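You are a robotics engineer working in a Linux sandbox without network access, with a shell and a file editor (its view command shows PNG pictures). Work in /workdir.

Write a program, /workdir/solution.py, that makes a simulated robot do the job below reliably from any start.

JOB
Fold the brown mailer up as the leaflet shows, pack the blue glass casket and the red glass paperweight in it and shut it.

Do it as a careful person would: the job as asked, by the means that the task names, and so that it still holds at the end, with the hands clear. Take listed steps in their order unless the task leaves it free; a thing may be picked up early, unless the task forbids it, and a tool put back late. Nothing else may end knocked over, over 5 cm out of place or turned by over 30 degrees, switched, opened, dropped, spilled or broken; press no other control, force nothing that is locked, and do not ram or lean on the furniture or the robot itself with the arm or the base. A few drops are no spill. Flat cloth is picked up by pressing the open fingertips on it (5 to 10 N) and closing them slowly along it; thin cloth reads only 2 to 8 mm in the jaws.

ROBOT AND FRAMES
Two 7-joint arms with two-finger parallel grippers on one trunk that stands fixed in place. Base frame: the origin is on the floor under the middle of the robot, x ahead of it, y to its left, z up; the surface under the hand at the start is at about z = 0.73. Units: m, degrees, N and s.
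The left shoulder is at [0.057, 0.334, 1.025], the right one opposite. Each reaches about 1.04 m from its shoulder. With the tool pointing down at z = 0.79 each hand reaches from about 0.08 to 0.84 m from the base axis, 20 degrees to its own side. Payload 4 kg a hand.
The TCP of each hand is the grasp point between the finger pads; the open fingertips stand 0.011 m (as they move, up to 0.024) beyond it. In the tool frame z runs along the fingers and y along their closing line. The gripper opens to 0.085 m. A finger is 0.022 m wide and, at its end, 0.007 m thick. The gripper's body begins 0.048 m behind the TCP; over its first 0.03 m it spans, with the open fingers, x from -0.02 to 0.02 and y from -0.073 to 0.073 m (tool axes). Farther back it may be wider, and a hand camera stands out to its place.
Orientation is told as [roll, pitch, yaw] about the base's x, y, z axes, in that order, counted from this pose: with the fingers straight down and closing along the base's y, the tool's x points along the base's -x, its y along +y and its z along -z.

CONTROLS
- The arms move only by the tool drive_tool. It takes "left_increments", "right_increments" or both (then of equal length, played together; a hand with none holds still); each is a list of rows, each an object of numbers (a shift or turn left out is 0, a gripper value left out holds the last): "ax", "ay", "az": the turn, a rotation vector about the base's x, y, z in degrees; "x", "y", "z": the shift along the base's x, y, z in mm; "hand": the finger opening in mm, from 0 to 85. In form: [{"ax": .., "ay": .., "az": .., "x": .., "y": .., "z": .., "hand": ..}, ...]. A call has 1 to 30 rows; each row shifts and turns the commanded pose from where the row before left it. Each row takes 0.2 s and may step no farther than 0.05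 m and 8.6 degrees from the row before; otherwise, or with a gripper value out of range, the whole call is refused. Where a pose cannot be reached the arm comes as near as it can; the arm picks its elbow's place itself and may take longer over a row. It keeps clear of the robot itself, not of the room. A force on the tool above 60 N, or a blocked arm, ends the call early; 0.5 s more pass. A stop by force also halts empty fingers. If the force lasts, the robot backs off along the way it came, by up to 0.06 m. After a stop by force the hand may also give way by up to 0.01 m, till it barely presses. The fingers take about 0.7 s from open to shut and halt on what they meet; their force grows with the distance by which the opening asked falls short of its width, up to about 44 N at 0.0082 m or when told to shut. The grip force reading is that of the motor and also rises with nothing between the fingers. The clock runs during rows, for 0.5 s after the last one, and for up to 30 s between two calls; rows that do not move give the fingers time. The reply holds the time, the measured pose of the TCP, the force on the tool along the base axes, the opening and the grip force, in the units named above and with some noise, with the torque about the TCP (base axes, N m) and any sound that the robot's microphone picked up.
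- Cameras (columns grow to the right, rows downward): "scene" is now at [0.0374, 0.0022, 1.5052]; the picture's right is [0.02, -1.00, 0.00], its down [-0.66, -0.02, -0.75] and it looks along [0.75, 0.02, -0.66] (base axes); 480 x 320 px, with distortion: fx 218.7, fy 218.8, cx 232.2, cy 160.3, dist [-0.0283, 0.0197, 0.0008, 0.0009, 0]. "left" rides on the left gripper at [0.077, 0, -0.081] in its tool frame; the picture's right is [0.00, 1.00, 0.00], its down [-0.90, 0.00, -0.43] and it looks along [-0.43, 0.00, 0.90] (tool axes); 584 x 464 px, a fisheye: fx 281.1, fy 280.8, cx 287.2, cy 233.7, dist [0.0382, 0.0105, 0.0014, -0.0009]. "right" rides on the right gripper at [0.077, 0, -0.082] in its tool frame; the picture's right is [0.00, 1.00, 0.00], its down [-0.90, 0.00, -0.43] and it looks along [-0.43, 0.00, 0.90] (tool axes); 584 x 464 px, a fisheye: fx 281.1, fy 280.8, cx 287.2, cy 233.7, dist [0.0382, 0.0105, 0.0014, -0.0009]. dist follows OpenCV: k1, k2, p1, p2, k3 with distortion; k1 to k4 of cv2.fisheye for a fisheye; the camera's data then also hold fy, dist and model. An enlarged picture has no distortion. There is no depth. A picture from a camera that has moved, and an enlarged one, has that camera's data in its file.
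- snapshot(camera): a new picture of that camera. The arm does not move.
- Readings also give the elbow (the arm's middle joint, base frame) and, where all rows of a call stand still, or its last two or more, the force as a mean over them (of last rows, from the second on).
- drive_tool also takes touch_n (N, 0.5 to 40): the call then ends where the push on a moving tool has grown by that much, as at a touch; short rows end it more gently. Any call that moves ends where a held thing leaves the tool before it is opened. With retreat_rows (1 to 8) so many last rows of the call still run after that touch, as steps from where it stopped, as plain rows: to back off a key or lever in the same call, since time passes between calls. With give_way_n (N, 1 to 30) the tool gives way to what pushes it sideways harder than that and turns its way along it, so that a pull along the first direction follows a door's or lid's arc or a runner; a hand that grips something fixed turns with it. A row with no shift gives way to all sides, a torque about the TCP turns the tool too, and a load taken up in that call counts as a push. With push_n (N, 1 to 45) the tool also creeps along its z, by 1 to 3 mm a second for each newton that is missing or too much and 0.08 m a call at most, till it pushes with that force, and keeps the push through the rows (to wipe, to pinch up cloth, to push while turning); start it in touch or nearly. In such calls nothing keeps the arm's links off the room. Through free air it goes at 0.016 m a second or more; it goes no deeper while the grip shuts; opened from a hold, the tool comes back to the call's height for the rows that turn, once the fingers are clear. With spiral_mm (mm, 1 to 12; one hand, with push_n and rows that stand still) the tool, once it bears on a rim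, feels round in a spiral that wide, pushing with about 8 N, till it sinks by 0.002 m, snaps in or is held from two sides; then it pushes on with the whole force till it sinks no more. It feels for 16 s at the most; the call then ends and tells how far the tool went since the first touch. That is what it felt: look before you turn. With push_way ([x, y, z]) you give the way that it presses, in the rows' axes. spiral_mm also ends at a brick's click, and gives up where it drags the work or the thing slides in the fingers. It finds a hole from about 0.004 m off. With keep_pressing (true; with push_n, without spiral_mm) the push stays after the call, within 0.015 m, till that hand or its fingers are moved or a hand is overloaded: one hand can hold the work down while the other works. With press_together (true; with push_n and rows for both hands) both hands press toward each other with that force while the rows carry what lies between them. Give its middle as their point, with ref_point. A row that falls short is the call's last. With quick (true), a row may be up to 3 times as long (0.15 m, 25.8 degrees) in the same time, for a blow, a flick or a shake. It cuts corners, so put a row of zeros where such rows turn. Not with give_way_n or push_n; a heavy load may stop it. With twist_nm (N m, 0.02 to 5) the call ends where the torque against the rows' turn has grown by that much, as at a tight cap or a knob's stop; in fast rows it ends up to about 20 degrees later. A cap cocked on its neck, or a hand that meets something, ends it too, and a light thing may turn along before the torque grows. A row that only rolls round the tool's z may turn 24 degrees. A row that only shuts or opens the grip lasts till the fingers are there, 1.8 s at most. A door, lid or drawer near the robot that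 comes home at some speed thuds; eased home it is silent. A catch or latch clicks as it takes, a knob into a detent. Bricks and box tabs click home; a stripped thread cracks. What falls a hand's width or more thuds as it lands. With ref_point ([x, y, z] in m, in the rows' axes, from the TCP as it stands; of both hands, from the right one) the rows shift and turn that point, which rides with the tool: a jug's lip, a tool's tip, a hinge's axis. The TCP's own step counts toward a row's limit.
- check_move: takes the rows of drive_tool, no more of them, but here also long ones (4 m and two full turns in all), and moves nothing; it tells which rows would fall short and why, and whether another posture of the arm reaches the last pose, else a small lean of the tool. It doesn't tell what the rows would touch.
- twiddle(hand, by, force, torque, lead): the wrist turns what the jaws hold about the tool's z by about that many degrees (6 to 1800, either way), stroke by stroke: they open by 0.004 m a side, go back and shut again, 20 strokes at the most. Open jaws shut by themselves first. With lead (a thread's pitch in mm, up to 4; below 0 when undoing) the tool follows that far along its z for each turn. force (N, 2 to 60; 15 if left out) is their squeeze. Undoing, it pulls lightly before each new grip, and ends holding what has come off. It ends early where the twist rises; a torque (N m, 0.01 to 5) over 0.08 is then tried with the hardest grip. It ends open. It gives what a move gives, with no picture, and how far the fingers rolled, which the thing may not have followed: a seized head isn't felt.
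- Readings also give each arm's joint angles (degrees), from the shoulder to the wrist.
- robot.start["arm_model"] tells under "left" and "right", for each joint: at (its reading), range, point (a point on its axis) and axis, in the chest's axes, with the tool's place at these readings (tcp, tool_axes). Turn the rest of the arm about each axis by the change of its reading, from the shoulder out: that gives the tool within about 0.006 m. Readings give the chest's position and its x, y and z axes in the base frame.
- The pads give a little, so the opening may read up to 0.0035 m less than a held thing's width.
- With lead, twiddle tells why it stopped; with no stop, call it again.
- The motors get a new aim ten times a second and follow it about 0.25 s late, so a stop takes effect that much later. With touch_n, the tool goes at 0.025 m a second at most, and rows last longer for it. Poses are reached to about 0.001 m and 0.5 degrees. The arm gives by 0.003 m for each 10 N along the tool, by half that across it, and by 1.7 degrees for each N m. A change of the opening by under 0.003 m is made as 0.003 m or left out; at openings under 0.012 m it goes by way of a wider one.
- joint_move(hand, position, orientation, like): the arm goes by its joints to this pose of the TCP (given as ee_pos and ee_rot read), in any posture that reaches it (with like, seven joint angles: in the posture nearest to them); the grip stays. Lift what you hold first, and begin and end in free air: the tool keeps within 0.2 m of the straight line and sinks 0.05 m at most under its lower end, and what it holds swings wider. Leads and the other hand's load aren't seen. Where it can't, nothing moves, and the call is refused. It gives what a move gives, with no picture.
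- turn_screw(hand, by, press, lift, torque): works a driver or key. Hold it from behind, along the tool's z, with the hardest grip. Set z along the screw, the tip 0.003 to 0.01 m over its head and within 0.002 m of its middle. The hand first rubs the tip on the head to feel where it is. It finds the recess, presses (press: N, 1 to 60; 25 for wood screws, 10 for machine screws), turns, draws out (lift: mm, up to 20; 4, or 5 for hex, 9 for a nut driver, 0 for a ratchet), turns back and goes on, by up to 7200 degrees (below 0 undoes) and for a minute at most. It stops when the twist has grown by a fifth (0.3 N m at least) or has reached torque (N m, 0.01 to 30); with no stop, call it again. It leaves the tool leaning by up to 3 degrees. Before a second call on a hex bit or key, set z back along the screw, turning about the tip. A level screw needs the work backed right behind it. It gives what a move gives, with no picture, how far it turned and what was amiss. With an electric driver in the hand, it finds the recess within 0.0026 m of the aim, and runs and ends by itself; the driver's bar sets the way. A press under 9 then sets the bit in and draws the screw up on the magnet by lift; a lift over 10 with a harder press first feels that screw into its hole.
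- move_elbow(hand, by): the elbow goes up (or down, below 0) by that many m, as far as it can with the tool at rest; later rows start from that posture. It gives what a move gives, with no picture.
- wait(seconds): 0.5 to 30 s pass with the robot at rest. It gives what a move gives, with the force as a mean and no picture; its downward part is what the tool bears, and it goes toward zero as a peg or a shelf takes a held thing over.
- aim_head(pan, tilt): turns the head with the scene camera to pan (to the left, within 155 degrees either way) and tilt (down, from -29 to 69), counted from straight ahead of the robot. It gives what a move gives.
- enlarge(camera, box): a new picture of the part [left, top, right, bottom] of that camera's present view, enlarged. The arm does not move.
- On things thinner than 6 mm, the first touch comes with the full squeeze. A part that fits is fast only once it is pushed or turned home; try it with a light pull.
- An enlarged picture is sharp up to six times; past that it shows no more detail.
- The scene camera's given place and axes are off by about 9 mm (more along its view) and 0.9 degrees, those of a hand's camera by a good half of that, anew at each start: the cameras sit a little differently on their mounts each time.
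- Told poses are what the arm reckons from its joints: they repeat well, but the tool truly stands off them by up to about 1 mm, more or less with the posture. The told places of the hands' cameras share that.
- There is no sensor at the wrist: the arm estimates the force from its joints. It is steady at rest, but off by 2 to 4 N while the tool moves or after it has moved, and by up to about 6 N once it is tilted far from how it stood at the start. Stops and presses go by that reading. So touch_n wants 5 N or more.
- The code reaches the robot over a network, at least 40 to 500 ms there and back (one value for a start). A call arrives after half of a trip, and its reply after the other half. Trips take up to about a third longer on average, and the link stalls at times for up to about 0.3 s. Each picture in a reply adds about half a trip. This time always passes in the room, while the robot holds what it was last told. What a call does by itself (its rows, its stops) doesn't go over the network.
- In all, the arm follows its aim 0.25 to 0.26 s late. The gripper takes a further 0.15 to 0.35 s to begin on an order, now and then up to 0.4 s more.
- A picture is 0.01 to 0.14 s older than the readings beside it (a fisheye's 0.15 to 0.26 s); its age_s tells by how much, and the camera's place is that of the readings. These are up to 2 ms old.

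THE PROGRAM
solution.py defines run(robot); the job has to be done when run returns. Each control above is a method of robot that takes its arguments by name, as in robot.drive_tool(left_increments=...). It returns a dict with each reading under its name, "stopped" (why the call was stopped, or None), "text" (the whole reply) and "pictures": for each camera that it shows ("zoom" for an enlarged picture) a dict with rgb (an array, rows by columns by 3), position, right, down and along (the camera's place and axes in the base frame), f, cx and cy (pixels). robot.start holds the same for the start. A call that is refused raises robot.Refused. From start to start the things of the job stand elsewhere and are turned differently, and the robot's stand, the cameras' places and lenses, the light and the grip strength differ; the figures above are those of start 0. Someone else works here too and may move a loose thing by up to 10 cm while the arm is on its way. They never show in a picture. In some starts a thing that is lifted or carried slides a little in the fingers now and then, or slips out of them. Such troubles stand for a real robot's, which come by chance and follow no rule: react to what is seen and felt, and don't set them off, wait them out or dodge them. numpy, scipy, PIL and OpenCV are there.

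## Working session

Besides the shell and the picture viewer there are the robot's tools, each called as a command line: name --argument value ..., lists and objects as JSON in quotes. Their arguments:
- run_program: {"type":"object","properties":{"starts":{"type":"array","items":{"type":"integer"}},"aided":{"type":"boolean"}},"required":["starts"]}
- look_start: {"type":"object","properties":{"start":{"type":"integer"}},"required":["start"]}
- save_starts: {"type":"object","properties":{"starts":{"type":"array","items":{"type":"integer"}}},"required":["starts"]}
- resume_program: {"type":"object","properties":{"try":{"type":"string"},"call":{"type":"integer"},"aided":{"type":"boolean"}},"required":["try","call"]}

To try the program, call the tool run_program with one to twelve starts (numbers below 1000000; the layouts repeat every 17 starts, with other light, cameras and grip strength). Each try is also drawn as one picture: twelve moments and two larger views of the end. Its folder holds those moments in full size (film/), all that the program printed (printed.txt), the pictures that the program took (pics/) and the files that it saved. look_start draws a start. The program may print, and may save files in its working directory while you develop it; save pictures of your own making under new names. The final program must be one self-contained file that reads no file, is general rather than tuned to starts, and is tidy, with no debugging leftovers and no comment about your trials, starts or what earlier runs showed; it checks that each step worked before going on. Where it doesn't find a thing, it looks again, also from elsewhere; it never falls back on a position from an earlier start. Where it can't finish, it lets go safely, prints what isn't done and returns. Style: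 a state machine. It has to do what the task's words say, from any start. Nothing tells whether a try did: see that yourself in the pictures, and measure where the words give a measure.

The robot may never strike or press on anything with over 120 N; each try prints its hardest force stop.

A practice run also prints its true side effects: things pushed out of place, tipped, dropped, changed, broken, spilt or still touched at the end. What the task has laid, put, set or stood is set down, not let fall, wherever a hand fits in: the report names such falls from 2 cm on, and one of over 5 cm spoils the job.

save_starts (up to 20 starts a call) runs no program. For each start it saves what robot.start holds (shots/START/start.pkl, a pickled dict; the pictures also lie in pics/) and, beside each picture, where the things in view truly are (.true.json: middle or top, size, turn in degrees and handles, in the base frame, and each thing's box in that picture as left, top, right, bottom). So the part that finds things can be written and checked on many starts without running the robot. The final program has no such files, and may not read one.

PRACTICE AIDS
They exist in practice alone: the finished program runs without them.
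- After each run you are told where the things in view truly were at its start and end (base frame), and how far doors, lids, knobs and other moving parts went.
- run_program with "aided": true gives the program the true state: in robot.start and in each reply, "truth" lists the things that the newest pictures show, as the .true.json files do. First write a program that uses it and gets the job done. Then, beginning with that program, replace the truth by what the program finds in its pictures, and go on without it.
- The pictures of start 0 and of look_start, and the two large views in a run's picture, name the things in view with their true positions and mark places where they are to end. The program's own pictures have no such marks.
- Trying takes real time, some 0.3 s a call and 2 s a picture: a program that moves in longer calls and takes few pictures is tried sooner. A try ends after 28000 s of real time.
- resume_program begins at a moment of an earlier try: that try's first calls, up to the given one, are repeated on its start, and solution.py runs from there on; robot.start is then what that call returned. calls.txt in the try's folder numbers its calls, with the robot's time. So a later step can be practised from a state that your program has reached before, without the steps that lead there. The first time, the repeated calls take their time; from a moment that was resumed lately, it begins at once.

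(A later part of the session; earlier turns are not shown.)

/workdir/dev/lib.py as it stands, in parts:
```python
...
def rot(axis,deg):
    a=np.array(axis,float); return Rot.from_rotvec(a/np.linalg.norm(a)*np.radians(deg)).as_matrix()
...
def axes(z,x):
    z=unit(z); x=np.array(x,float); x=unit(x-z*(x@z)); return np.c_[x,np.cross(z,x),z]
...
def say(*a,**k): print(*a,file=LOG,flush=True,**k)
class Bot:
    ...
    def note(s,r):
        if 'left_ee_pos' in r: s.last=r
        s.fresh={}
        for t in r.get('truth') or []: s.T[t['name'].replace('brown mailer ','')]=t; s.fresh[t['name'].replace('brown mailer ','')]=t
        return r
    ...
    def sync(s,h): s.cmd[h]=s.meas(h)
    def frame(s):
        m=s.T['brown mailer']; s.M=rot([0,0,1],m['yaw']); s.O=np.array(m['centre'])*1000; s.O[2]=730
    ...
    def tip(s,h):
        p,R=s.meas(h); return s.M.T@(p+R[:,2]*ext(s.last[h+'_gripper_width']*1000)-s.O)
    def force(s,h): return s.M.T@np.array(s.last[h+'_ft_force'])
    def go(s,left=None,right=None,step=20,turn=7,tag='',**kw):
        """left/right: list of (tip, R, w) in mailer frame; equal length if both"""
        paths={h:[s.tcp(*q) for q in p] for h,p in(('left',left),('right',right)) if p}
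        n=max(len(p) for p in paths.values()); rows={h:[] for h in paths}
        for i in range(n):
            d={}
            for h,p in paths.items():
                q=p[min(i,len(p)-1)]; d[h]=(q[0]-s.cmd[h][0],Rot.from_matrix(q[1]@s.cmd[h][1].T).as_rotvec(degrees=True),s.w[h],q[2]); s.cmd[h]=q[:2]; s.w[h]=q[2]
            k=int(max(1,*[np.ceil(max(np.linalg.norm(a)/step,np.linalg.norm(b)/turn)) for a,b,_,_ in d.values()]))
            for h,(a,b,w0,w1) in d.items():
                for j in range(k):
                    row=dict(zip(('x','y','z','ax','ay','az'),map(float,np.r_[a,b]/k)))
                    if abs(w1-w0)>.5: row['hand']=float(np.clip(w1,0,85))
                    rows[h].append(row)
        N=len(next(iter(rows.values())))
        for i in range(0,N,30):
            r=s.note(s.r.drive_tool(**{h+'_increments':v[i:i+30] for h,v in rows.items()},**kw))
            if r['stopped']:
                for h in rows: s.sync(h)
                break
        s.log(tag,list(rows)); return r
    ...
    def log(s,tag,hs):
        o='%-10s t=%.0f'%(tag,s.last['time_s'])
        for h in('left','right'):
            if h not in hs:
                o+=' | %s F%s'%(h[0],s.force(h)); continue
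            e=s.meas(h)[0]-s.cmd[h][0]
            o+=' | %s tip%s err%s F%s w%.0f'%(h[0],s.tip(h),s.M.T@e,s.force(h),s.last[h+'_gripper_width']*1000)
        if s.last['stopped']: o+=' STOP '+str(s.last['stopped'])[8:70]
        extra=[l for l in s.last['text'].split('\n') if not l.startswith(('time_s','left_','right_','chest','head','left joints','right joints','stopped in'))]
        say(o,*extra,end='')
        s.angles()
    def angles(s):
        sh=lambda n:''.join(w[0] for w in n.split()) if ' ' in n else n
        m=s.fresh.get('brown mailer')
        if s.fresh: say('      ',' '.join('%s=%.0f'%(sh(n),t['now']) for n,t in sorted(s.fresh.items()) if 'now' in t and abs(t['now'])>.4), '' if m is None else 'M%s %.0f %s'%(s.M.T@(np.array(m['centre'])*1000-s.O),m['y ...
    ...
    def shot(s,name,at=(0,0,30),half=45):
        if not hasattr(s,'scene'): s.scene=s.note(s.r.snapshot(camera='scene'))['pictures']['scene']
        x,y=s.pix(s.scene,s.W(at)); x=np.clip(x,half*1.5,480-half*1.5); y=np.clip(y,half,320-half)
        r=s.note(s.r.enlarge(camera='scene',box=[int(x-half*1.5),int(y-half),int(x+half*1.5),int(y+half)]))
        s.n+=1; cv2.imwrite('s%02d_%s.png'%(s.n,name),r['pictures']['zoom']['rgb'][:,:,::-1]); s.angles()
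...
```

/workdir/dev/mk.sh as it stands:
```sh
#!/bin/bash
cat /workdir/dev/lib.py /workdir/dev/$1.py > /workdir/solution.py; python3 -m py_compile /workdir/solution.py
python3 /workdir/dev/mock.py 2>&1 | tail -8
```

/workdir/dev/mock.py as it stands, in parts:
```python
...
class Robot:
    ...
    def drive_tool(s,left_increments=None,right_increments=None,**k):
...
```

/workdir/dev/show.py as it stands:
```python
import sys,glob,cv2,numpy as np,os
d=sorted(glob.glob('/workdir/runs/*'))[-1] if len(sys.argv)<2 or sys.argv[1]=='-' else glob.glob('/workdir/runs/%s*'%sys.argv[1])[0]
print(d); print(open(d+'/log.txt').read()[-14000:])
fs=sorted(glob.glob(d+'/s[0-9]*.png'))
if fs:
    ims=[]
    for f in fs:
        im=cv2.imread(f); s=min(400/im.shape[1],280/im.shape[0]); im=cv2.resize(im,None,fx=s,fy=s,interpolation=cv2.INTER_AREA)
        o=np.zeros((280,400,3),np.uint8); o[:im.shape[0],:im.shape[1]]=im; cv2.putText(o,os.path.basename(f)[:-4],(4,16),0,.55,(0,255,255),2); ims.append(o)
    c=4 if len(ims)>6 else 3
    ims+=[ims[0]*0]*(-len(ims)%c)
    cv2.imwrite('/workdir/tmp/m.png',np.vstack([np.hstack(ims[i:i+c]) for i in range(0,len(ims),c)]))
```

```bash
cd /workdir; python3 - <<'E'
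s=open('dev/lib.py').read()
s=s.replace("            if r['stopped']:\n","            if r['stopped'] or 'out of reach' in r['text']:\n")
s=s.replace("    def jm(","""    def press(s,h,n=12,rows=5):
        r=s.note(s.r.drive_tool(**{h+'_increments':[{'x':0}]*rows},push_n=n,push_way=[0,0,-1],keep_pressing=True)); s.sync(h); s.log('press',[h])
    def jm(""")
open('dev/lib.py','w').write(s)
E
cat > dev/e3.py <<'E'
def run(robot):
    b=Bot(robot); b.frame()
    RH=axes([-.57,0,-.82],[0,-1,0])
    b.go(right=[([40,20,120],RH,0),([40,20,8],RH,0)],step=40)
    b.press('right',15)
    def trial(name,R,w,off,dz):
        # off: where the pushing face is from the tip centre
        off=np.array(off,float); P=lambda v,z:(np.array([-30,v,z])-off,R,w)
        b.go(left=[P(-135,60),P(-135,6+dz)],step=30)
        b.go(left=[P(-135,-5)],step=2,touch_n=6,tag=name)
        z0=b.tip('left')[2]+off[2]
        b.go(left=[P(-126,z0),P(-124,z0)],step=2,tag='near')
        b.go(left=[P(-122.5,z0)],step=1,tag='edge')
        b.go(left=[P(-122,z0+5)],step=1,tag='up5')
        b.go(left=[P(-121,z0+12)],step=2,tag='up12')
        b.go(left=[P(-135,z0+12)],step=4,tag='off')
        b.go(left=[P(-135,60)],step=30)
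    trial('A',axes([0,0,-1],[-1,0,0]),0,[0,7,0],0)
    R=rot([1,0,0],8)@axes([0,0,-1],[-1,0,0]); trial('C',R,60,-30*abs(R[:,1]),0)
    R=rot([1,0,0],15)@axes([0,0,-1],[-1,0,0]); trial('D',R,60,-30*abs(R[:,1]),0)
    trial('B',axes([0,0,-1],[0,1,0]),0,[0,11,0],0)
E
dev/mk.sh e3
```

```text
mock ok 34 calls 59 s
```

run_program --starts '[5]' --aided true

```text
start 5: the program ran to its end; ended at 64 s after 34 calls; force stops 0; side effects: post box is still touched; picture: runs/009_start5/film.png
truly, at the start (base frame, m): brown mailer middle [0.465, 0.213, 0.731], turned -93.0 degrees; blue glass casket middle [0.581, -0.246, 0.752], turned -134.0 degrees; brown mailer inside top [0.469, 0.213, 0.733], turned -93.0 degrees; red glass paperweight middle [0.513, -0.166, 0.75], turned 124.0 degrees; brown mailer left back ear middle [0.561, 0.318, 0.731], turned to 0.0 degrees (shut 90.0, open 0.0); brown mailer left wall top middle [0.475, 0.373, 0.731], turned to 0.0 degrees (shut 90.0, open 0.0); brown mailer left lid wing middle [0.65, 0.304, 0.731], turned to 0.0 degrees (shut 90.0, open 0.0); brown mailer left inner wall middle [0.477, 0.409, 0.731], turned to 0.0 degrees (shut 90.0, open 0.0); brown mailer left outer wall middle [0.473, 0.335, 0.731], turned to -0.0 degrees (shut 90.0, open 0.0); brown mailer back wall middle [0.556, 0.208, 0.731], turned to -0.0 degrees (shut 90.0, open 0.0); brown mailer lid middle [0.645, 0.202, 0.731], turned to -0.0 degrees (shut 90.0, open 0.0); brown mailer left front ear middle [0.383, 0.328, 0.731], turned to -0.0 degrees (shut 90.0, open 0.0); brown mailer tuck flap middle [0.729, 0.197, 0.731], turned to -0.0 degrees (shut 90.0, open 0.0); brown mailer right inner wall middle [0.454, 0.017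, 0.731], turned to 0.0 degrees (shut 90.0, open 0.0); order board middle [0.552, -0.212, 0.735], turned -140.0 degrees; brown mailer front wall middle [0.375, 0.218, 0.731], turned to 0.0 degrees (shut 90.0, open 0.0)
truly, at the end (base frame, m): brown mailer middle [0.467, 0.215, 0.731], turned -93.0 degrees; blue glass casket middle [0.581, -0.246, 0.752], turned -134.0 degrees; brown mailer inside top [0.471, 0.215, 0.733], turned -93.0 degrees; red glass paperweight middle [0.513, -0.166, 0.75], turned 124.0 degrees; brown mailer right outer wall middle [0.459, 0.093, 0.731], turned to 0.0 degrees (shut 90.0, open 0.0); brown mailer back wall middle [0.557, 0.209, 0.731], turned to 0.0 degrees (shut 90.0, open 0.0); brown mailer right back ear middle [0.549, 0.1, 0.732], turned to 0.0 degrees (shut 90.0, open 0.0); brown mailer front wall middle [0.377, 0.22, 0.732], turned to 0.7 degrees (shut 90.0, open 0.0); brown mailer right wall top middle [0.457, 0.055, 0.732], turned to -0.0 degrees (shut 90.0, open 0.0); brown mailer right front ear middle [0.371, 0.11, 0.732], turned to 0.0 degrees (shut 90.0, open 0.0); brown mailer left front ear middle [0.384, 0.33, 0.732], turned to -0.0 degrees (shut 90.0, open 0.0); brown mailer right inner wall middle [0.455, 0.019, 0.732], turned to -0.0 degrees (shut 90.0, open 0.0); brown mailer right lid wing middle [0.64, 0.102, 0.731], turned to 0.0 degrees (shut 90.0, open 0.0); brown mailer lid middle [0.646, 0.204, 0.732], turned to -0.0 degrees (shut 90.0, open 0.0); brown mailer left outer wall middle [0.474, 0.337, 0.732], turned to 0.0 degrees (shut 90.0, open 0.0); brown mailer left back ear middle [0.562, 0.319, 0.732], turned to 0.0 degrees (shut 90.0, open 0.0)
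truly, parts that move: brown mailer left back ear turns from 90 (shut) to 0 (open) degrees: 0 at the start, 0 to 0 on the way, 0 at the end; brown mailer left wall top turns from 90 (shut) to 0 (open) degrees: 0 at the start, 0 to 0 on the way, -0 at the end; brown mailer left lid wing turns from 90 (shut) to 0 (open) degrees: 0 at the start, 0 to 0 on the way, 0 at the end; brown mailer left inner wall turns from 90 (shut) to 0 (open) degrees: 0 at the start, 0 to 0 on the way, 0 at the end; brown mailer left outer wall turns from 90 (shut) to 0 (open) degrees: -0 at the start, -0 to -0 on the way, 0 at the end; brown mailer back wall turns from 90 (shut) to 0 (open) degrees: -0 at the start, -0 to -0 on the way, 0 at the end; brown mailer lid turns from 90 (shut) to 0 (open) degrees: -0 at the start, -0 to -0 on the way, -0 at the end; brown mailer left front ear turns from 90 (shut) to 0 (open) degrees: -0 at the start, -0 to -0 on the way, -0 at the end
```

```bash
cd /workdir; python3 dev/show.py
```

```text
/workdir/runs/009_start5
           t=3 | l F[-0.4 -0.2  0.6] | r tip[40.2 19.1  7.7] err[ 0.3 -0.7 -0.3] F[-0.3 -2.5  0. ] w0        M[0. 0. 1.] -93 0
press      t=5 | l F[-0.1 -0.2  0.5] | r tip[39.1 20.2  3.6] err[0. 0. 0.] F[ 2.3 -4.  15.4] w0        M[-1.1  0.9  1. ] -93 0
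           t=9 | l tip[ -29.8 -142.     6. ] err[ 0.2  0.  -0. ] F[-0.8  0.9  1.6] w0 | r F[ 2.  -3.9 15.1]        M[-1.1  0.9  1. ] -93 0
A          t=11 | l tip[ -28.9 -141.9   -0.3] err[0. 0. 0.] F[-0.6  0.7  1. ] w0 | r F[ 2.  -3.9 15.2] STOP in row 6 (left hand): the force on the tool changed by as much        M[-1.1  0.9  1. ] -93 0
near       t=13 | l tip[ -30.3 -131.5   -0.3] err[-0.4 -0.5 -0. ] F[-1.1 -1.   0.8] w0 | r F[ 1.8 -3.7 15. ]        M[-1.1  0.9  1. ] -93 0
edge       t=14 | l tip[ -30.1 -129.2   -0.4] err[-0.2  0.2 -0.1] F[-0.8 -1.7  0.6] w0 | r F[ 1.9 -3.7 15. ]        M[-1.1  0.9  1. ] -93 0
up5        t=16 | l tip[ -30.4 -128.9    4. ] err[-0.5  0.  -0.7] F[-1.3 -1.   1.5] w0 | r F[ 1.7 -3.6 14.9]        M[-1.1  0.9  1. ] -93 0
up12       t=17 | l tip[ -30.1 -128.1   12. ] err[-0.1 -0.2  0.3] F[-0.9 -0.7 -0.7] w0 | r F[ 1.8 -3.7 15.3]        M[-1.1  0.9  1. ] -93 0
off        t=19 | l tip[ -31.3 -141.7   12. ] err[-1.3  0.3  0.3] F[-1.2  0.8  0.5] w0 | r F[ 1.6 -3.6 15. ]        M[-1.1  0.9  1. ] -93 0
           t=20 | l tip[ -30.7 -142.    59.9] err[-0.6  0.  -0.1] F[-0.4  0.5  0.2] w0 | r F[ 1.7 -3.7 15.3]        M[-1.1  0.9  1. ] -93 0
           t=22 | l tip[ -30.6 -105.9   10.4] err[-0.6 -0.6  0.1] F[-0.7  1.1  0.9] w60 | r F[ 0.9 -3.5 14.2]        M[-1.1  0.9  1. ] -93 0
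C          t=24 | l tip[ -30.8 -105.7    4.8] err[0. 0. 0.] F[-1.5 -0.3  2.3] w60 | r F[ 1.5 -3.5 14.8] STOP in row 6 (left hand): the force on the tool changed by as much        M[-1.1  0.9  1. ] -93 0
near       t=25 | l tip[-29.9 -94.1   4.7] err[ 0.1  0.3 -0.2] F[-1.  -0.8  1.8] w60 | r F[ 1.4 -3.4 14.8]        M[-1.1  0.9  1. ] -93 0
edge       t=27 | l tip[-29.8 -92.9   4.7] err[ 0.2 -0.  -0.2] F[-1.5 -0.9  1.5] w60 | r F[ 1.3 -3.4 14.7]        M[-1.1  0.9  1. ] -93 0
up5        t=28 | l tip[-29.6 -92.    9.4] err[ 0.4  0.3 -0.5] F[-1.5  0.4  0.3] w60 | r F[ 1.4 -3.4 14.6]        M[-1.1  0.9  1. ] -93 0
up12       t=30 | l tip[-29.9 -90.6  17. ] err[0.1 0.8 0.1] F[-1.4 -0.5 -0.5] w60 | r F[ 1.3 -3.4 14.7]        M[-1.1  0.9  1. ] -93 0
off        t=32 | l tip[ -30.5 -105.4   16.9] err[-0.5 -0.1 -0. ] F[-0.6  1.8  1.4] w60 | r F[ 1.2 -3.3 14.6]        M[-1.1  0.9  1. ] -93 0
           t=33 | l tip[ -29.9 -105.9   63.7] err[ 0.  -0.6 -0.6] F[-2.2 -0.   1.3] w60 | r F[ 1.2 -3.3 14.6]        M[-1.1  0.9  1. ] -93 0
           t=38 | l tip[ -30.1 -104.7   14.1] err[-0.   1.4  0.2] F[-1.1  0.2  2.5] w60 | r F[ 1.  -3.2 14.5]        M[-2.   0.9  1. ] -93 0
D          t=40 | l tip[ -29.2 -103.8    8.8] err[0. 0. 0.] F[-1.6 -0.4  1.9] w60 | r F[ 0.9 -3.3 14.5] STOP in row 6 (left hand): the force on the tool changed by as much        M[-2.   0.9  1. ] -93 0
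near       t=42 | l tip[-30.3 -95.1   8.9] err[-0.2 -0.1  0. ] F[-1.6 -1.   2.6] w60 | r F[ 0.8 -3.3 14.5]        M[-2.   0.9  1. ] -93 0
edge       t=43 | l tip[-30. -93.   9.] err[0.1 0.6 0.1] F[-0.8 -2.3  2. ] w60 | r F[ 1.  -3.3 14.6]        M[-2.   0.9  1. ] -93 0
up5        t=44 | l tip[-30.6 -92.9  13.7] err[-0.5  0.1 -0.2] F[-0.4 -0.   0.4] w60 | r F[ 0.7 -3.  14.4]        M[-2.   0.9  1. ] -93 0
up12       t=46 | l tip[-30.2 -92.3  20.3] err[-0.2 -0.2 -0.6] F[-0.7 -0.6  0. ] w60 | r F[ 0.8 -3.1 14.5]        M[-2.   0.9  1. ] -93 0
off        t=48 | l tip[ -30.4 -104.9   20.8] err[-0.4  1.1 -0.1] F[-0.7  2.   0.7] w60 | r F[ 0.8 -3.  14.4]        M[-2.   0.9  1. ] -93 0
           t=49 | l tip[ -30.5 -106.3   67.8] err[-0.4 -0.3 -0.1] F[-0.6 -0.1  0.9] w60 | r F[ 0.8 -3.  14.5]        M[-2.   0.9  1. ] -93 0
           t=53 | l tip[ -29.3 -146.6    6.1] err[ 0.7 -0.5  0.1] F[-0.5  0.4  1.4] w0 | r F[ 0.6 -2.9 14.2]        M[-2.1  1.9  1. ] -93 0
B          t=55 | l tip[ -29.7 -146.1   -0.3] err[0. 0. 0.] F[-1.4  0.   2.5] w0 | r F[ 0.5 -3.  14.1] STOP in row 6 (left hand): the force on the tool changed by as much        M[-2.1  1.9  1. ] -93 0
near       t=57 | l tip[ -30.4 -134.9   -0.4] err[-0.4  0.1 -0.1] F[-0.3 -0.7  1. ] w0 | r F[ 0.4 -2.9 14.2]        M[-2.1  1.9  1. ] -93 0
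edge       t=58 | l tip[ -30.1 -133.9    0.1] err[-0.1 -0.4  0.4] F[ 0.1 -2.1  1. ] w0 | r F[ 0.3 -2.8 14.2]        M[-2.1  1.9  1. ] -93 0
up5        t=60 | l tip[ -30.4 -133.5    4.5] err[-0.4 -0.4 -0.2] F[-1.3 -3.2 -1.1] w0 | r F[ 0.2 -2.6 14.2]       fw=3 M[-2.1  1.9  1. ] -93 0
up12       t=62 | l tip[ -30.5 -131.7   11.5] err[-0.5  0.2 -0.2] F[-1.1  0.   0.4] w0 | r F[ 0.  -2.6 14.1]       fw=1 M[-2.1  1.9  1. ] -93 0
off        t=63 | l tip[ -31.  -146.    11.8] err[-1.  -0.   0.1] F[-0.   2.1  1.3] w0 | r F[-0.1 -2.6 14. ]       fw=1 M[-2.1  1.9  1. ] -93 0
           t=64 | l tip[ -31.  -145.9   60.4] err[-1.  -0.   0.4] F[-1.3 -0.4  0.4] w0 | r F[ 0.  -2.5 14.1]       fw=1 M[-2.1  1.9  1. ] -93 0
```

```bash
cd /workdir; cat >> dev/lib.py <<'E'
    def pry(s,h,way,n=6,ups=(0,0,0,0,0,1,1,1,2,2,2,3,3,3)):
        r=s.note(s.r.drive_tool(**{h+'_increments':[{'z':u} for u in ups]},push_n=n,push_way=list(s.M@np.array(way,float)))); s.sync(h); s.log('pry',[h])
def cs(a): return np.cos(np.radians(a)),np.sin(np.radians(a))
E
cat > dev/e4.py <<'E'
def run(robot):
    b=Bot(robot); b.frame()
    RH=axes([-.57,0,-.82],[0,-1,0])
    b.go(right=[([50,30,120],RH,0),([50,30,8],RH,0)],step=40)
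    b.press('right',20); b.frame()
    R=axes([0,0,-1],[-1,0,0])
    P=lambda v,z,u=-40:([u,v,z],R,0)
    b.go(left=[P(-140,60),P(-140,6)],step=30)
    b.go(left=[P(-140,-5)],step=2,touch_n=6)
    z0=b.tip('left')[2]
    b.go(left=[P(-133,z0+.2)],step=2,tag='near')
    b.pry('left',[0,1,0])
    for a in (30,45,60,90,105,120,135):
        c,s=cs(a); v=-56.5-52*c-7-1.5/s; z=52*s+1.5
        if a>=90: v=-56.5-62*c-7-1.5/s; z=62*s+1.5-(20 if a==90 else 0)
        b.go(left=[P(v,z)],step=6,tag='to%d'%a)
        b.go(left=[P(v-45*s,max(z-45*c,8))],step=6,tag='off')
        if a in (90,135): b.shot('a%d'%a,(0,-50,30))
    b.note(robot.wait(seconds=20)); b.angles()
    b.note(robot.wait(seconds=30)); b.angles()
    # left side
    R=axes([0,0,-1],[-1,0,0]); b.frame()
    P=lambda u,z:([u,0,z],R,0)
    b.go(left=[([-40,-140,110],R,0),P(-250,110),P(-250,6)],step=30)
    b.go(left=[P(-250,-5)],step=2,touch_n=6)
    z0=b.tip('left')[2]
    b.go(left=[P(-242,z0+.2)],step=2,tag='near')
    b.pry('left',[1,0,0])
    b.go(left=[P(-225,35)],step=5,tag='in')
    b.go(left=[P(-215,55)],step=5,tag='in')
    b.go(left=[P(-195,85)],step=5,tag='in')
    b.shot('side',(-100,0,30))
    b.go(left=[P(-260,85)],step=8,tag='off')
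E
dev/mk.sh e4
```

```text
mock ok 34 calls 69 s
```

run_program --starts '[5]' --aided true

```text
start 5: the program ran to its end; ended at 123 s after 34 calls; force stops 0; side effects: post box is still touched; picture: runs/010_start5/film.png
truly, at the start (base frame, m): brown mailer middle [0.465, 0.213, 0.731], turned -93.0 degrees; blue glass casket middle [0.581, -0.246, 0.752], turned -134.0 degrees; brown mailer inside top [0.469, 0.213, 0.733], turned -93.0 degrees; red glass paperweight middle [0.513, -0.166, 0.75], turned 124.0 degrees; brown mailer left back ear middle [0.561, 0.318, 0.731], turned to 0.0 degrees (shut 90.0, open 0.0); brown mailer left wall top middle [0.475, 0.373, 0.731], turned to 0.0 degrees (shut 90.0, open 0.0); brown mailer left lid wing middle [0.65, 0.304, 0.731], turned to 0.0 degrees (shut 90.0, open 0.0); brown mailer left inner wall middle [0.477, 0.409, 0.731], turned to 0.0 degrees (shut 90.0, open 0.0); brown mailer left outer wall middle [0.473, 0.335, 0.731], turned to -0.0 degrees (shut 90.0, open 0.0); brown mailer back wall middle [0.556, 0.208, 0.731], turned to -0.0 degrees (shut 90.0, open 0.0); brown mailer lid middle [0.645, 0.202, 0.731], turned to -0.0 degrees (shut 90.0, open 0.0); brown mailer left front ear middle [0.383, 0.328, 0.731], turned to -0.0 degrees (shut 90.0, open 0.0); brown mailer tuck flap middle [0.729, 0.197, 0.731], turned to -0.0 degrees (shut 90.0, open 0.0); brown mailer right inner wall middle [0.454, 0.017, 0.731], turned to 0.0 degrees (shut 90.0, open 0.0); order board middle [0.552, -0.212, 0.735], turned -140.0 degrees; brown mailer front wall middle [0.375, 0.218, 0.731], turned to 0.0 degrees (shut 90.0, open 0.0)
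truly, at the end (base frame, m): brown mailer middle [0.468, 0.215, 0.731], turned -94.0 degrees; blue glass casket middle [0.581, -0.246, 0.752], turned -134.0 degrees; brown mailer inside top [0.472, 0.215, 0.733], turned -94.0 degrees; red glass paperweight middle [0.513, -0.166, 0.75], turned 124.0 degrees; brown mailer right outer wall middle [0.46, 0.093, 0.732], turned to 0.0 degrees (shut 90.0, open 0.0); brown mailer right back ear middle [0.55, 0.1, 0.732], turned to 0.0 degrees (shut 90.0, open 0.0); brown mailer back wall middle [0.558, 0.209, 0.731], turned to 0.0 degrees (shut 90.0, open 0.0); brown mailer right wall top middle [0.458, 0.056, 0.732], turned to -0.0 degrees (shut 90.0, open 0.0); brown mailer left inner wall middle [0.48, 0.411, 0.738], turned to 13.3 degrees (shut 90.0, open 0.0); brown mailer right front ear middle [0.372, 0.111, 0.732], turned to 0.0 degrees (shut 90.0, open 0.0); brown mailer right inner wall middle [0.455, 0.019, 0.732], turned to -0.0 degrees (shut 90.0, open 0.0); brown mailer front wall middle [0.378, 0.221, 0.732], turned to -0.0 degrees (shut 90.0, open 0.0); brown mailer left wall top middle [0.477, 0.375, 0.732], turned to -1.5 degrees (shut 90.0, open 0.0); brown mailer right lid wing middle [0.64, 0.102, 0.731], turned to 0.0 degrees (shut 90.0, open 0.0); brown mailer lid middle [0.647, 0.204, 0.732], turned to -0.0 degrees (shut 90.0, open 0.0); brown mailer left outer wall middle [0.475, 0.337, 0.732], turned to 0.2 degrees (shut 90.0, open 0.0)
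truly, parts that move: brown mailer left back ear turns from 90 (shut) to 0 (open) degrees: 0 at the start, 0 to 0 on the way, 0 at the end; brown mailer left wall top turns from 90 (shut) to 0 (open) degrees: 0 at the start, -1.5 to 13.9 on the way, -1.5 at the end; brown mailer left lid wing turns from 90 (shut) to 0 (open) degrees: 0 at the start, 0 to 0 on the way, 0 at the end; brown mailer left inner wall turns from 90 (shut) to 0 (open) degrees: 0 at the start, 0 to 37.8 on the way, 13.3 at the end; brown mailer left outer wall turns from 90 (shut) to 0 (open) degrees: -0 at the start, -0 to 3.8 on the way, 0.2 at the end; brown mailer back wall turns from 90 (shut) to 0 (open) degrees: -0 at the start, -0 to -0 on the way, 0 at the end; brown mailer lid turns from 90 (shut) to 0 (open) degrees: -0 at the start, -0 to -0 on the way, -0 at the end; brown mailer left front ear turns from 90 (shut) to 0 (open) degrees: -0 at the start, -0 to -0 on the way, -0 at the end
```

```bash
cd /workdir; python3 dev/show.py | sed 's/err\[[^]]*\]//'
```

```text
/workdir/runs/010_start5
           t=3 | l F[-2.1  0.8  0.4] | r tip[50.1 30.1  7.9]  F[ 0.2 -2.3  0.2] w0        M[0. 0. 1.] -93 0
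press      t=5 | l F[-1.8  0.7  0.3] | r tip[49.4 30.8  3.5]  F[ 3.1 -5.2 19.3] w0        M[-1.1  0.9  1. ] -93 0
           t=9 | l tip[ -40.  -140.7    5.4]  F[-1.5  0.6  2.1] w0 | r F[ 3.1 -5.2 19.5]        M[0. 0. 1.] -93 0
           t=11 | l tip[ -39.3 -140.3   -0.3]  F[-1.3  0.2  1.4] w0 | r F[ 2.9 -5.3 19.3] STOP in row 6 (left hand): the force on the tool changed by as much        M[0. 0. 1.] -93 0
near       t=12 | l tip[ -40.1 -132.8   -0.1]  F[-2.  -1.8  0.3] w0 | r F[ 2.9 -5.2 19.3]        M[0. 0. 1.] -93 0
pry        t=16 | l tip[ -40.6 -115.3   17.8]  F[-1.5 -0.8  1.1] w0 | r F[ 2.5 -5.  19.2]        M[-0.1  1.   1. ] -94 0
to30       t=17 | l tip[ -39.8 -112.    27.6]  F[-1.4 -0.2 -0.7] w0 | r F[ 2.3 -4.8 19. ]        M[-0.1  1.   1. ] -94 0
off        t=19 | l tip[ -39.4 -134.3    8. ]  F[-1.2  0.5  1.1] w0 | r F[ 2.3 -4.7 19. ]        M[-1.1  0.9  1. ] -94 0
to45       t=21 | l tip[ -40.1 -102.5   38.9]  F[-1.6 -1.5  0.7] w0 | r F[ 2.2 -4.7 18.8]        M[-1.1  0.9  1. ] -94 0
off        t=24 | l tip[ -39.7 -135.2    7.9]  F[-1.9  0.2  2.3] w0 | r F[ 2.2 -4.6 18.9]        M[-1.1  0.9  1. ] -94 0
to60       t=26 | l tip[-40.2 -91.3  47.6]  F[-1.7 -0.7  0.2] w0 | r F[ 2.2 -4.6 18.9]        M[-1.1  0.9  1. ] -94 0
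off        t=29 | l tip[ -40.5 -131.6   25.1]  F[-0.5  2.   1.5] w0 | r F[ 2.1 -4.5 18.9]        M[-1.1  0.9  1. ] -94 0
to90       t=32 | l tip[-40.  -66.8  44.1]  F[-1.2 -0.8  1.7] w0 | r F[ 1.9 -4.4 18.7]        M[-1.1  0.9  1. ] -94 0
off        t=34 | l tip[ -40.  -110.9   44.2]  F[-1.4  1.7  0.9] w0 | r F[ 2.1 -4.7 20.1]        M[-1.1  0.9  1. ] -94 0
        M[-1.1  0.9  1. ] -94 0
to105      t=38 | l tip[-40.5 -50.4  61.9]  F[-0.9 -1.3  1.2] w0 | r F[ 2.3 -4.8 20.2]        M[-1.1  0.9  1. ] -94 0
off        t=40 | l tip[-40.  -94.5  73.2]  F[-0.8  1.4  0.4] w0 | r F[ 2.  -4.6 20. ]        M[-1.1  0.9  1. ] -94 0
to120      t=43 | l tip[-39.3 -35.2  55.8]  F[-1.7 -1.7  1.2] w0 | r F[ 1.8 -4.5 20. ]        M[-1.1  0.9  1. ] -94 0
off        t=45 | l tip[-40.2 -75.1  78.3]  F[-0.6 -0.   0.7] w0 | r F[ 1.8 -4.3 19.9]        M[-1.1  0.9  1. ] -94 0
to135      t=48 | l tip[-40.2 -23.3  46.3]  F[-1.5 -0.8  2.8] w0 | r F[ 1.7 -4.4 19.9]        M[-1.1  0.9  1. ] -94 0
off        t=51 | l tip[-40.7 -54.8  78.9]  F[-1.6  1.4 -0.8] w0 | r F[ 1.7 -4.4 19.9]        M[-1.1  0.9  1. ] -94 0
        M[-1.1  0.9  1. ] -94 0
        M[-1.1  0.9  1. ] -94 0
        M[-1.1  0.9  1. ] -94 0
           t=107 | l tip[-250.5   -1.9    7.3]  F[-1.2  0.2  1.8] w0 | r F[ 0.6 -3.8 19.3]        M[0. 0. 1.] -94 0
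           t=109 | l tip[-250.    -2.    -0.3]  F[-1.7  0.3  1.6] w0 | r F[ 0.6 -3.7 19.3] STOP in row 6 (left hand): the force on the tool changed by as much        M[0. 0. 1.] -94 0
near       t=111 | l tip[-242.6   -0.    -0.3]  F[-1.8  0.3  2.2] w0 | r F[ 0.5 -3.6 19.2]        M[0. 0. 1.] -94 0
pry        t=114 | l tip[-238.8    0.    17.4]  F[-4.6 -0.  -1.1] w0 | r F[ 0.7 -3.8 19.5]       liw=3 low=4 lwt=4 M[0. 0. 1.] -94 0
in         t=116 | l tip[-229.7    0.6   37. ]  F[-10.8  -1.    3.9] w0 | r F[ 1.  -3.5 19.4]       liw=19 lwt=14 M[-0.1  1.   1. ] -94 0
in         t=118 | l tip[-214.1    1.    55.4]  F[-5.2 -0.3  1.9] w0 | r F[ 0.7 -3.6 19.3]       liw=38 low=0 lwt=14 M[-0.1  1.   1. ] -94 0
in         t=120 | l tip[-193.3    0.9   85.4]  F[-1.9 -0.8 -1.1] w0 | r F[ 0.9 -3.5 19.5]       liw=13 lwt=-2 M[-0.1  1.   1. ] -94 0
       liw=13 lwt=-2 M[-0.1  1.   1. ] -94 0
off        t=123 | l tip[-258.1    0.2   85.7]  F[-0.1  0.2  0.8] w0 | r F[ 0.8 -3.5 19.4]       liw=13 lwt=-2 M[-0.1  1.   1. ] -94 0
```

View /workdir/tmp/m.png

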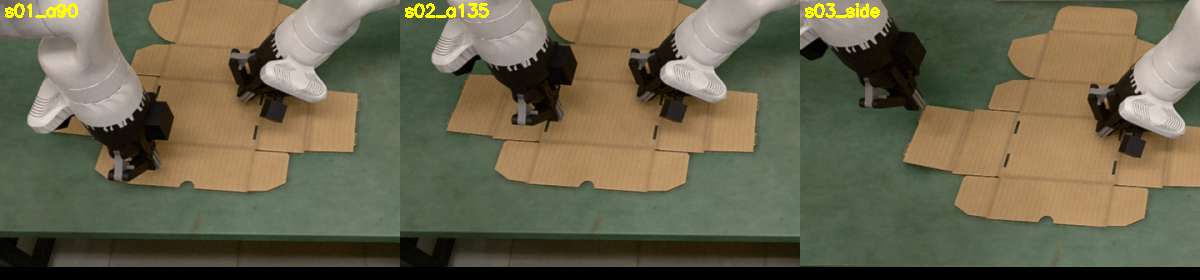

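```bash
cd /workdir; sed -i "s/o+=' | %s tip%s err%s F%s w%.0f'%(h\[0\],s.tip(h),s.M.T@e,s.force(h),s.last\[h+'_gripper_width'\]\*1000)/o+=' | %s tip%s F%s'%(h[0],s.tip(h),s.force(h))+(' ERR%s'%e if np.linalg.norm(e)>2.5 else '')/; s/o+=' | %s F%s'%(h\[0\],s.force(h)); continue/continue/; s/' STOP '+str(s.last\['stopped'\])\[8:70\]/' STOP '+str(s.last['stopped'])[8:55]/" dev/lib.py
cat > dev/e5.py <<'E'
def run(robot):
    b=Bot(robot); b.frame()
    RH=axes([-.57,0,-.82],[0,-1,0])
    b.go(right=[([50,20,120],RH,0),([50,20,8],RH,0)],step=40)
    b.press('right',20); b.frame()
    R=axes([0,0,-1],[0,1,0]); Rm=axes([0,0,-1],[-1,0,0])
    P=lambda v,z,u=-45:([u,v,z],R,0)
    b.go(left=[([-60,-60,180],Rm,0),P(-145,160),P(-145,6)],step=30)
    b.go(left=[P(-145,-5)],step=2,touch_n=6)
    z0=b.tip('left')[2]
    b.go(left=[P(-137,z0+.2)],step=2,tag='near')
    b.pry('left',[0,1,0])
    def at(a,drop):
        c,s=cs(a)
        if a<=90: return P(-56.5-68*c-1.5*s-11+1,68*s-drop)
        return P(-56.5-50*c-1.5*s-11,1.5+50*s)
    b.go(left=[at(a,1) for a in (20,30,40,50)],step=4,tag='to50')
    b.go(left=[P(-150,45)],step=6,tag='off')
    b.go(left=[P(-145,10),at(28,20)],step=6,tag='re')
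    for a0,a in ((28,70),(50,90),(70,105),(85,120),(100,135)):
        b.go(left=[at(x,20) for x in np.linspace(a0,a,4)],step=6,tag='to%d'%a)
        b.go(left=[at(x,20) for x in np.linspace(a,a-45,4)[1:]],step=6,tag='off')
        if a==120:
            b.note(robot.wait(seconds=10)); b.angles()
            b.note(robot.wait(seconds=30)); b.angles()
    b.shot('front',(0,0,30))
    # tuck edge
    b.frame()
    b.go(left=[P(-130,60),P(-130,180),([-60,100,180],R,0),([-30,315,180],R,0),([-30,315,6],R,0)],step=30)
    b.go(left=[P(315,-5,-30)],step=2,touch_n=6)
    z0=b.tip('left')[2]
    b.go(left=[P(308,z0+.2,-30)],step=2,tag='near')
    b.pry('left',[0,-1,0])
    for v,z in ((298,35),(290,55),(280,70)):
        b.go(left=[P(v,z,-30)],step=4,tag='in')
    b.shot('back',(0,150,30),60)
    b.go(left=[P(315,70,-30)],step=6,tag='off')
E
dev/mk.sh e5
```

```text
mock ok 33 calls 76 s
```

run_program --starts '[5]' --aided true

```text
start 5: the program ran to its end; ended at 134 s after 35 calls; force stops 0; side effects: post box is still touched; picture: runs/011_start5/film.png
truly, at the start (base frame, m): brown mailer middle [0.465, 0.213, 0.731], turned -93.0 degrees; blue glass casket middle [0.581, -0.246, 0.752], turned -134.0 degrees; brown mailer inside top [0.469, 0.213, 0.733], turned -93.0 degrees; red glass paperweight middle [0.513, -0.166, 0.75], turned 124.0 degrees; brown mailer left back ear middle [0.561, 0.318, 0.731], turned to 0.0 degrees (shut 90.0, open 0.0); brown mailer left wall top middle [0.475, 0.373, 0.731], turned to 0.0 degrees (shut 90.0, open 0.0); brown mailer left lid wing middle [0.65, 0.304, 0.731], turned to 0.0 degrees (shut 90.0, open 0.0); brown mailer left inner wall middle [0.477, 0.409, 0.731], turned to 0.0 degrees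 (shut 90.0, open 0.0); brown mailer left outer wall middle [0.473, 0.335, 0.731], turned to -0.0 degrees (shut 90.0, open 0.0); brown mailer back wall middle [0.556, 0.208, 0.731], turned to -0.0 degrees (shut 90.0, open 0.0); brown mailer lid middle [0.645, 0.202, 0.731], turned to -0.0 degrees (shut 90.0, open 0.0); brown mailer left front ear middle [0.383, 0.328, 0.731], turned to -0.0 degrees (shut 90.0, open 0.0); brown mailer tuck flap middle [0.729, 0.197, 0.731], turned to -0.0 degrees (shut 90.0, open 0.0); brown mailer right inner wall middle [0.454, 0.017, 0.731], turned to 0.0 degrees (shut 90.0, open 0.0); order board middle [0.552, -0.212, 0.735], turned -140.0 degrees; brown mailer front wall middle [0.375, 0.218, 0.731], turned to 0.0 degrees (shut 90.0, open 0.0)
truly, at the end (base frame, m): brown mailer middle [0.468, 0.216, 0.731], turned -94.0 degrees; blue glass casket middle [0.581, -0.246, 0.752], turned -134.0 degrees; brown mailer inside top [0.472, 0.215, 0.733], turned -94.0 degrees; red glass paperweight middle [0.513, -0.166, 0.75], turned 124.0 degrees; brown mailer right outer wall middle [0.46, 0.094, 0.732], turned to 0.0 degrees (shut 90.0, open 0.0); brown mailer right back ear middle [0.549, 0.1, 0.732], turned to 0.0 degrees (shut 90.0, open 0.0); brown mailer back wall middle [0.559, 0.209, 0.731], turned to 0.0 degrees (shut 90.0, open 0.0); brown mailer right wall top middle [0.457, 0.056, 0.732], turned to -0.0 degrees (shut 90.0, open 0.0); brown mailer tuck flap middle [0.732, 0.197, 0.732], turned to 0.0 degrees (shut 90.0, open 0.0); mailer leaflet middle [0.887, 0.184, 0.863], turned -90.0 degrees; brown mailer right front ear middle [0.372, 0.112, 0.732], turned to 0.0 degrees (shut 90.0, open 0.0); brown mailer front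 wall middle [0.378, 0.222, 0.732], turned to 0.3 degrees (shut 90.0, open 0.0); brown mailer right inner wall middle [0.454, 0.02, 0.732], turned to -0.0 degrees (shut 90.0, open 0.0); brown mailer lid middle [0.647, 0.203, 0.732], turned to -0.0 degrees (shut 90.0, open 0.0); brown mailer right lid wing middle [0.64, 0.101, 0.731], turned to 0.0 degrees (shut 90.0, open 0.0); brown mailer left lid wing middle [0.654, 0.305, 0.732], turned to -0.0 degrees (shut 90.0, open 0.0)
truly, parts that move: brown mailer left back ear turns from 90 (shut) to 0 (open) degrees: 0 at the start, 0 to 0 on the way, 0 at the end; brown mailer left wall top turns from 90 (shut) to 0 (open) degrees: 0 at the start, 0 to 0 on the way, -0 at the end; brown mailer left lid wing turns from 90 (shut) to 0 (open) degrees: 0 at the start, 0 to 0 on the way, -0 at the end; brown mailer left inner wall turns from 90 (shut) to 0 (open) degrees: 0 at the start, 0 to 0 on the way, 0 at the end; brown mailer left outer wall turns from 90 (shut) to 0 (open) degrees: -0 at the start, -0 to 0.1 on the way, 0 at the end; brown mailer back wall turns from 90 (shut) to 0 (open) degrees: -0 at the start, -0 to -0 on the way, 0 at the end; brown mailer lid turns from 90 (shut) to 0 (open) degrees: -0 at the start, -0 to -0 on the way, -0 at the end; brown mailer left front ear turns from 90 (shut) to 0 (open) degrees: -0 at the start, -0 to -0 on the way, -0 at the end
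```

```bash
cd /workdir; python3 dev/show.py
```

```text
/workdir/runs/011_start5
           t=3 | r tip[49.  19.7  9.2] F[-0.6 -1.   0. ]        M[0. 0. 1.] -93 0
press      t=5 | r tip[49.1 20.8  3.6] F[ 3.4 -5.3 18.9]        M[-1.1  0.9  1. ] -93 0
           t=13 | l tip[ -44.6 -145.9    6.6] F[-1.3  1.7  1.9]        M[0. 0. 1.] -93 0
           t=15 | l tip[ -44.2 -145.6   -0.4] F[-1.2  0.5  2.3] STOP in row 6 (left hand): the force on the tool cha        M[0. 0. 1.] -93 0
near       t=17 | l tip[ -45.7 -136.5   -0.1] F[-1.3 -0.8  0.6]        M[0. 0. 1.] -93 0
pry        t=20 | l tip[ -45.1 -126.2   17.3] F[-0.9 -0.5 -0.2]        M[-1.1  1.9  1. ] -94 0
to50       t=23 | l tip[ -45.  -111.6   51.5] F[-1.  -0.3  1.1]        M[-1.1  1.9  1. ] -94 0
off        t=25 | l tip[ -45.5 -150.7   45.2] F[-0.4  0.9  1.1]        M[-1.1  1.9  1. ] -94 0
re         t=28 | l tip[ -46.4 -128.1   12.2] F[-0.8 -1.7  1.4]        M[-1.1  1.9  1. ] -94 0
to70       t=30 | l tip[-46.  -91.4  43.7] F[-1.9  0.1  0.8]        M[-1.1  1.9  1. ] -94 0
off        t=33 | l tip[ -45.8 -130.1    9. ] F[-0.6  1.7  2.2]        M[-1.1  1.9  1. ] -94 0
to90       t=37 | l tip[-45.6 -68.5  47.6] F[-1.7 -1.6  0.8]        M[-1.1  1.9  1. ] -94 0
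off        t=39 | l tip[ -45.6 -116.4   28.2] F[-1.4  1.9  1.8]        M[-1.1  1.9  1. ] -94 0
to105      t=42 | l tip[-45.3 -56.8  49.8] F[-1.1 -1.4  0.7]        M[-1.1  1.9  1. ] -94 0
off        t=45 | l tip[ -44.7 -102.1   38.6] F[-2.1  1.4  1.4]        M[-1.1  1.9  1. ] -94 0
to120      t=48 | l tip[-45.5 -43.9  44.8] F[-1.2 -0.6  2.3]        M[-1.1  1.9  1. ] -94 0
off        t=50 | l tip[-44.8 -85.9  46. ] F[-1.7  2.1  0. ]        M[-1.1  1.9  1. ] -94 0
        M[-1.1  1.9  1. ] -94 0
        M[-2.1  1.9  1. ] -94 0
to135      t=95 | l tip[-45.  -33.4  36.5] F[-1.3 -0.8  2.3]        M[-2.1  1.9  1. ] -94 0
off        t=98 | l tip[-44.6 -68.6  47.7] F[-1.4  0.6  1.2]        M[-2.1  1.9  1. ] -94 0
        M[-2.1  1.9  1. ] -94 0
           t=104 | l tip[-33.8 286.4 180.3] F[-2.1  0.9  1.6] left hand out of reach, approached as far as the arm can: row 23 (row 23: joint 4 at its end (1 is at the shoulder); short by 0.028 m and 0.0 degrees)        M[0. 0. 1.] -94 0
           t=122 | l tip[-26.8 310.   30.3] F[-1.1 -0.1  2.5] STOP in row 17 (left hand): the force on the tool ch        M[0. 0. 1.] -94 0
near       t=123 | l tip[-31.4 306.9  29.5] F[-0.   0.7  1.4]        M[0. 0. 1.] -94 0
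pry        t=127 | l tip[-31.  289.4  48.3] F[ 0.2  0.2 -1.1]        M[0. 0. 1.] -94 0
in         t=128 | l tip[-30.1 298.3  34. ] F[-0.5 -0.6  2. ]        M[0. 0. 1.] -94 0
in         t=130 | l tip[-30.7 290.4  54.6] F[-0.9  0.  -0.3]        M[0. 0. 1.] -94 0
in         t=132 | l tip[-29.6 280.3  69.6] F[-1.   0.6  0. ]        M[0. 0. 1.] -94 0
        M[0. 0. 1.] -94 0
off        t=134 | l tip[-31.  309.6  69.2] F[-0.7 -0.3  1.7] left hand out of reach, approached as far as the arm can: row 6 (row 6: joint 4 at its end (1 is at the shoulder); short by 0.006 m and 0.0 degrees)        M[0. 0. 1.] -94 0
```

View /workdir/tmp/m.png

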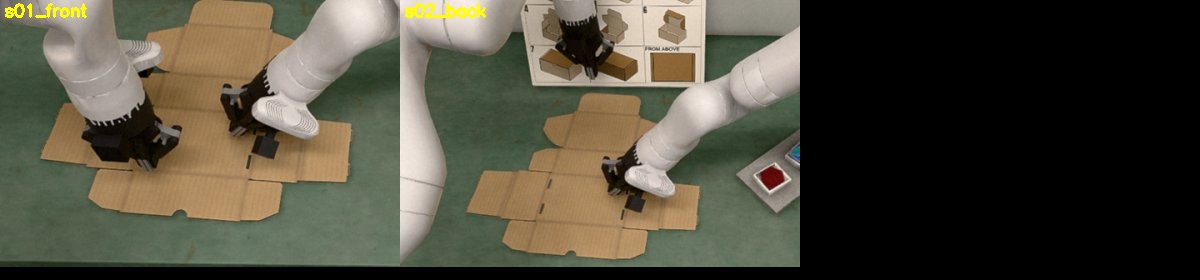

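```bash
cd /workdir; cat > dev/e6.py <<'E'
def run(robot):
    b=Bot(robot); b.frame()
    RH=axes([-.57,0,-.82],[0,-1,0])
    b.go(right=[([50,20,120],RH,0),([50,20,8],RH,0)],step=40)
    b.press('right',30)
    def trial(name,R,w,off,dz,bite):
        b.frame(); log=b.log; b.log=lambda *a:None
        off=np.array(off,float); P=lambda v,z:(np.array([-45,v,z])-off,R,w)
        b.go(left=[P(-135,80),P(-135,6+dz)],step=30)
        b.go(left=[P(-135,-5)],step=2,touch_n=6)
        z0=b.tip('left')[2]+off[2]
        b.go(left=[P(-128,z0)],step=2)
        say(name,'z0 %.1f'%z0)
        for v,z in [(-125,0),(-124,0),(-123,0),(-124.5+bite,0)]+[(-124.5+bite+68-np.sqrt(68**2-z*z)+z*.05,z) for z in (2,4,7,10,14,20,27,35)]+[(-135,35)]:
            b.go(left=[P(v,z0+z)],step=1.5 if z<30 else 4)
            t=b.tip('left')+off; m=b.M.T@(np.array(b.T['brown mailer']['centre'])*1000-b.O)
            say('  v%.1f z%.1f F%s a=%.1f m=%.0f'%(t[1],t[2],b.force('left')[1:],b.T['front wall']['now'],m[1]))
            if z>=7 and b.T['front wall']['now']<z*.3: break
        b.go(left=[P(-135,80)],step=30); b.log=log
        # flatten again
        b.go(left=[([-45,-110,80],R,0),([-45,-110,4.5+abs(off[2])*.3],R,0),([-45,-110,80],R,0)],step=20,tag='flat')
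    R=rot([1,0,0],5)@axes([0,0,-1],[-1,0,0]); trial('C',R,70,-35*abs(R[:,1]),0,2.5)
    R=rot([1,0,0],15)@axes([0,0,-1],[-1,0,0]); trial('D',R,60,-30*abs(R[:,1]),0,2.5)
    trial('B',axes([0,0,-1],[0,1,0]),0,[0,11,0],0,2.5)
E
dev/mk.sh e6
```

```text
mock ok 38 calls 58 s
```

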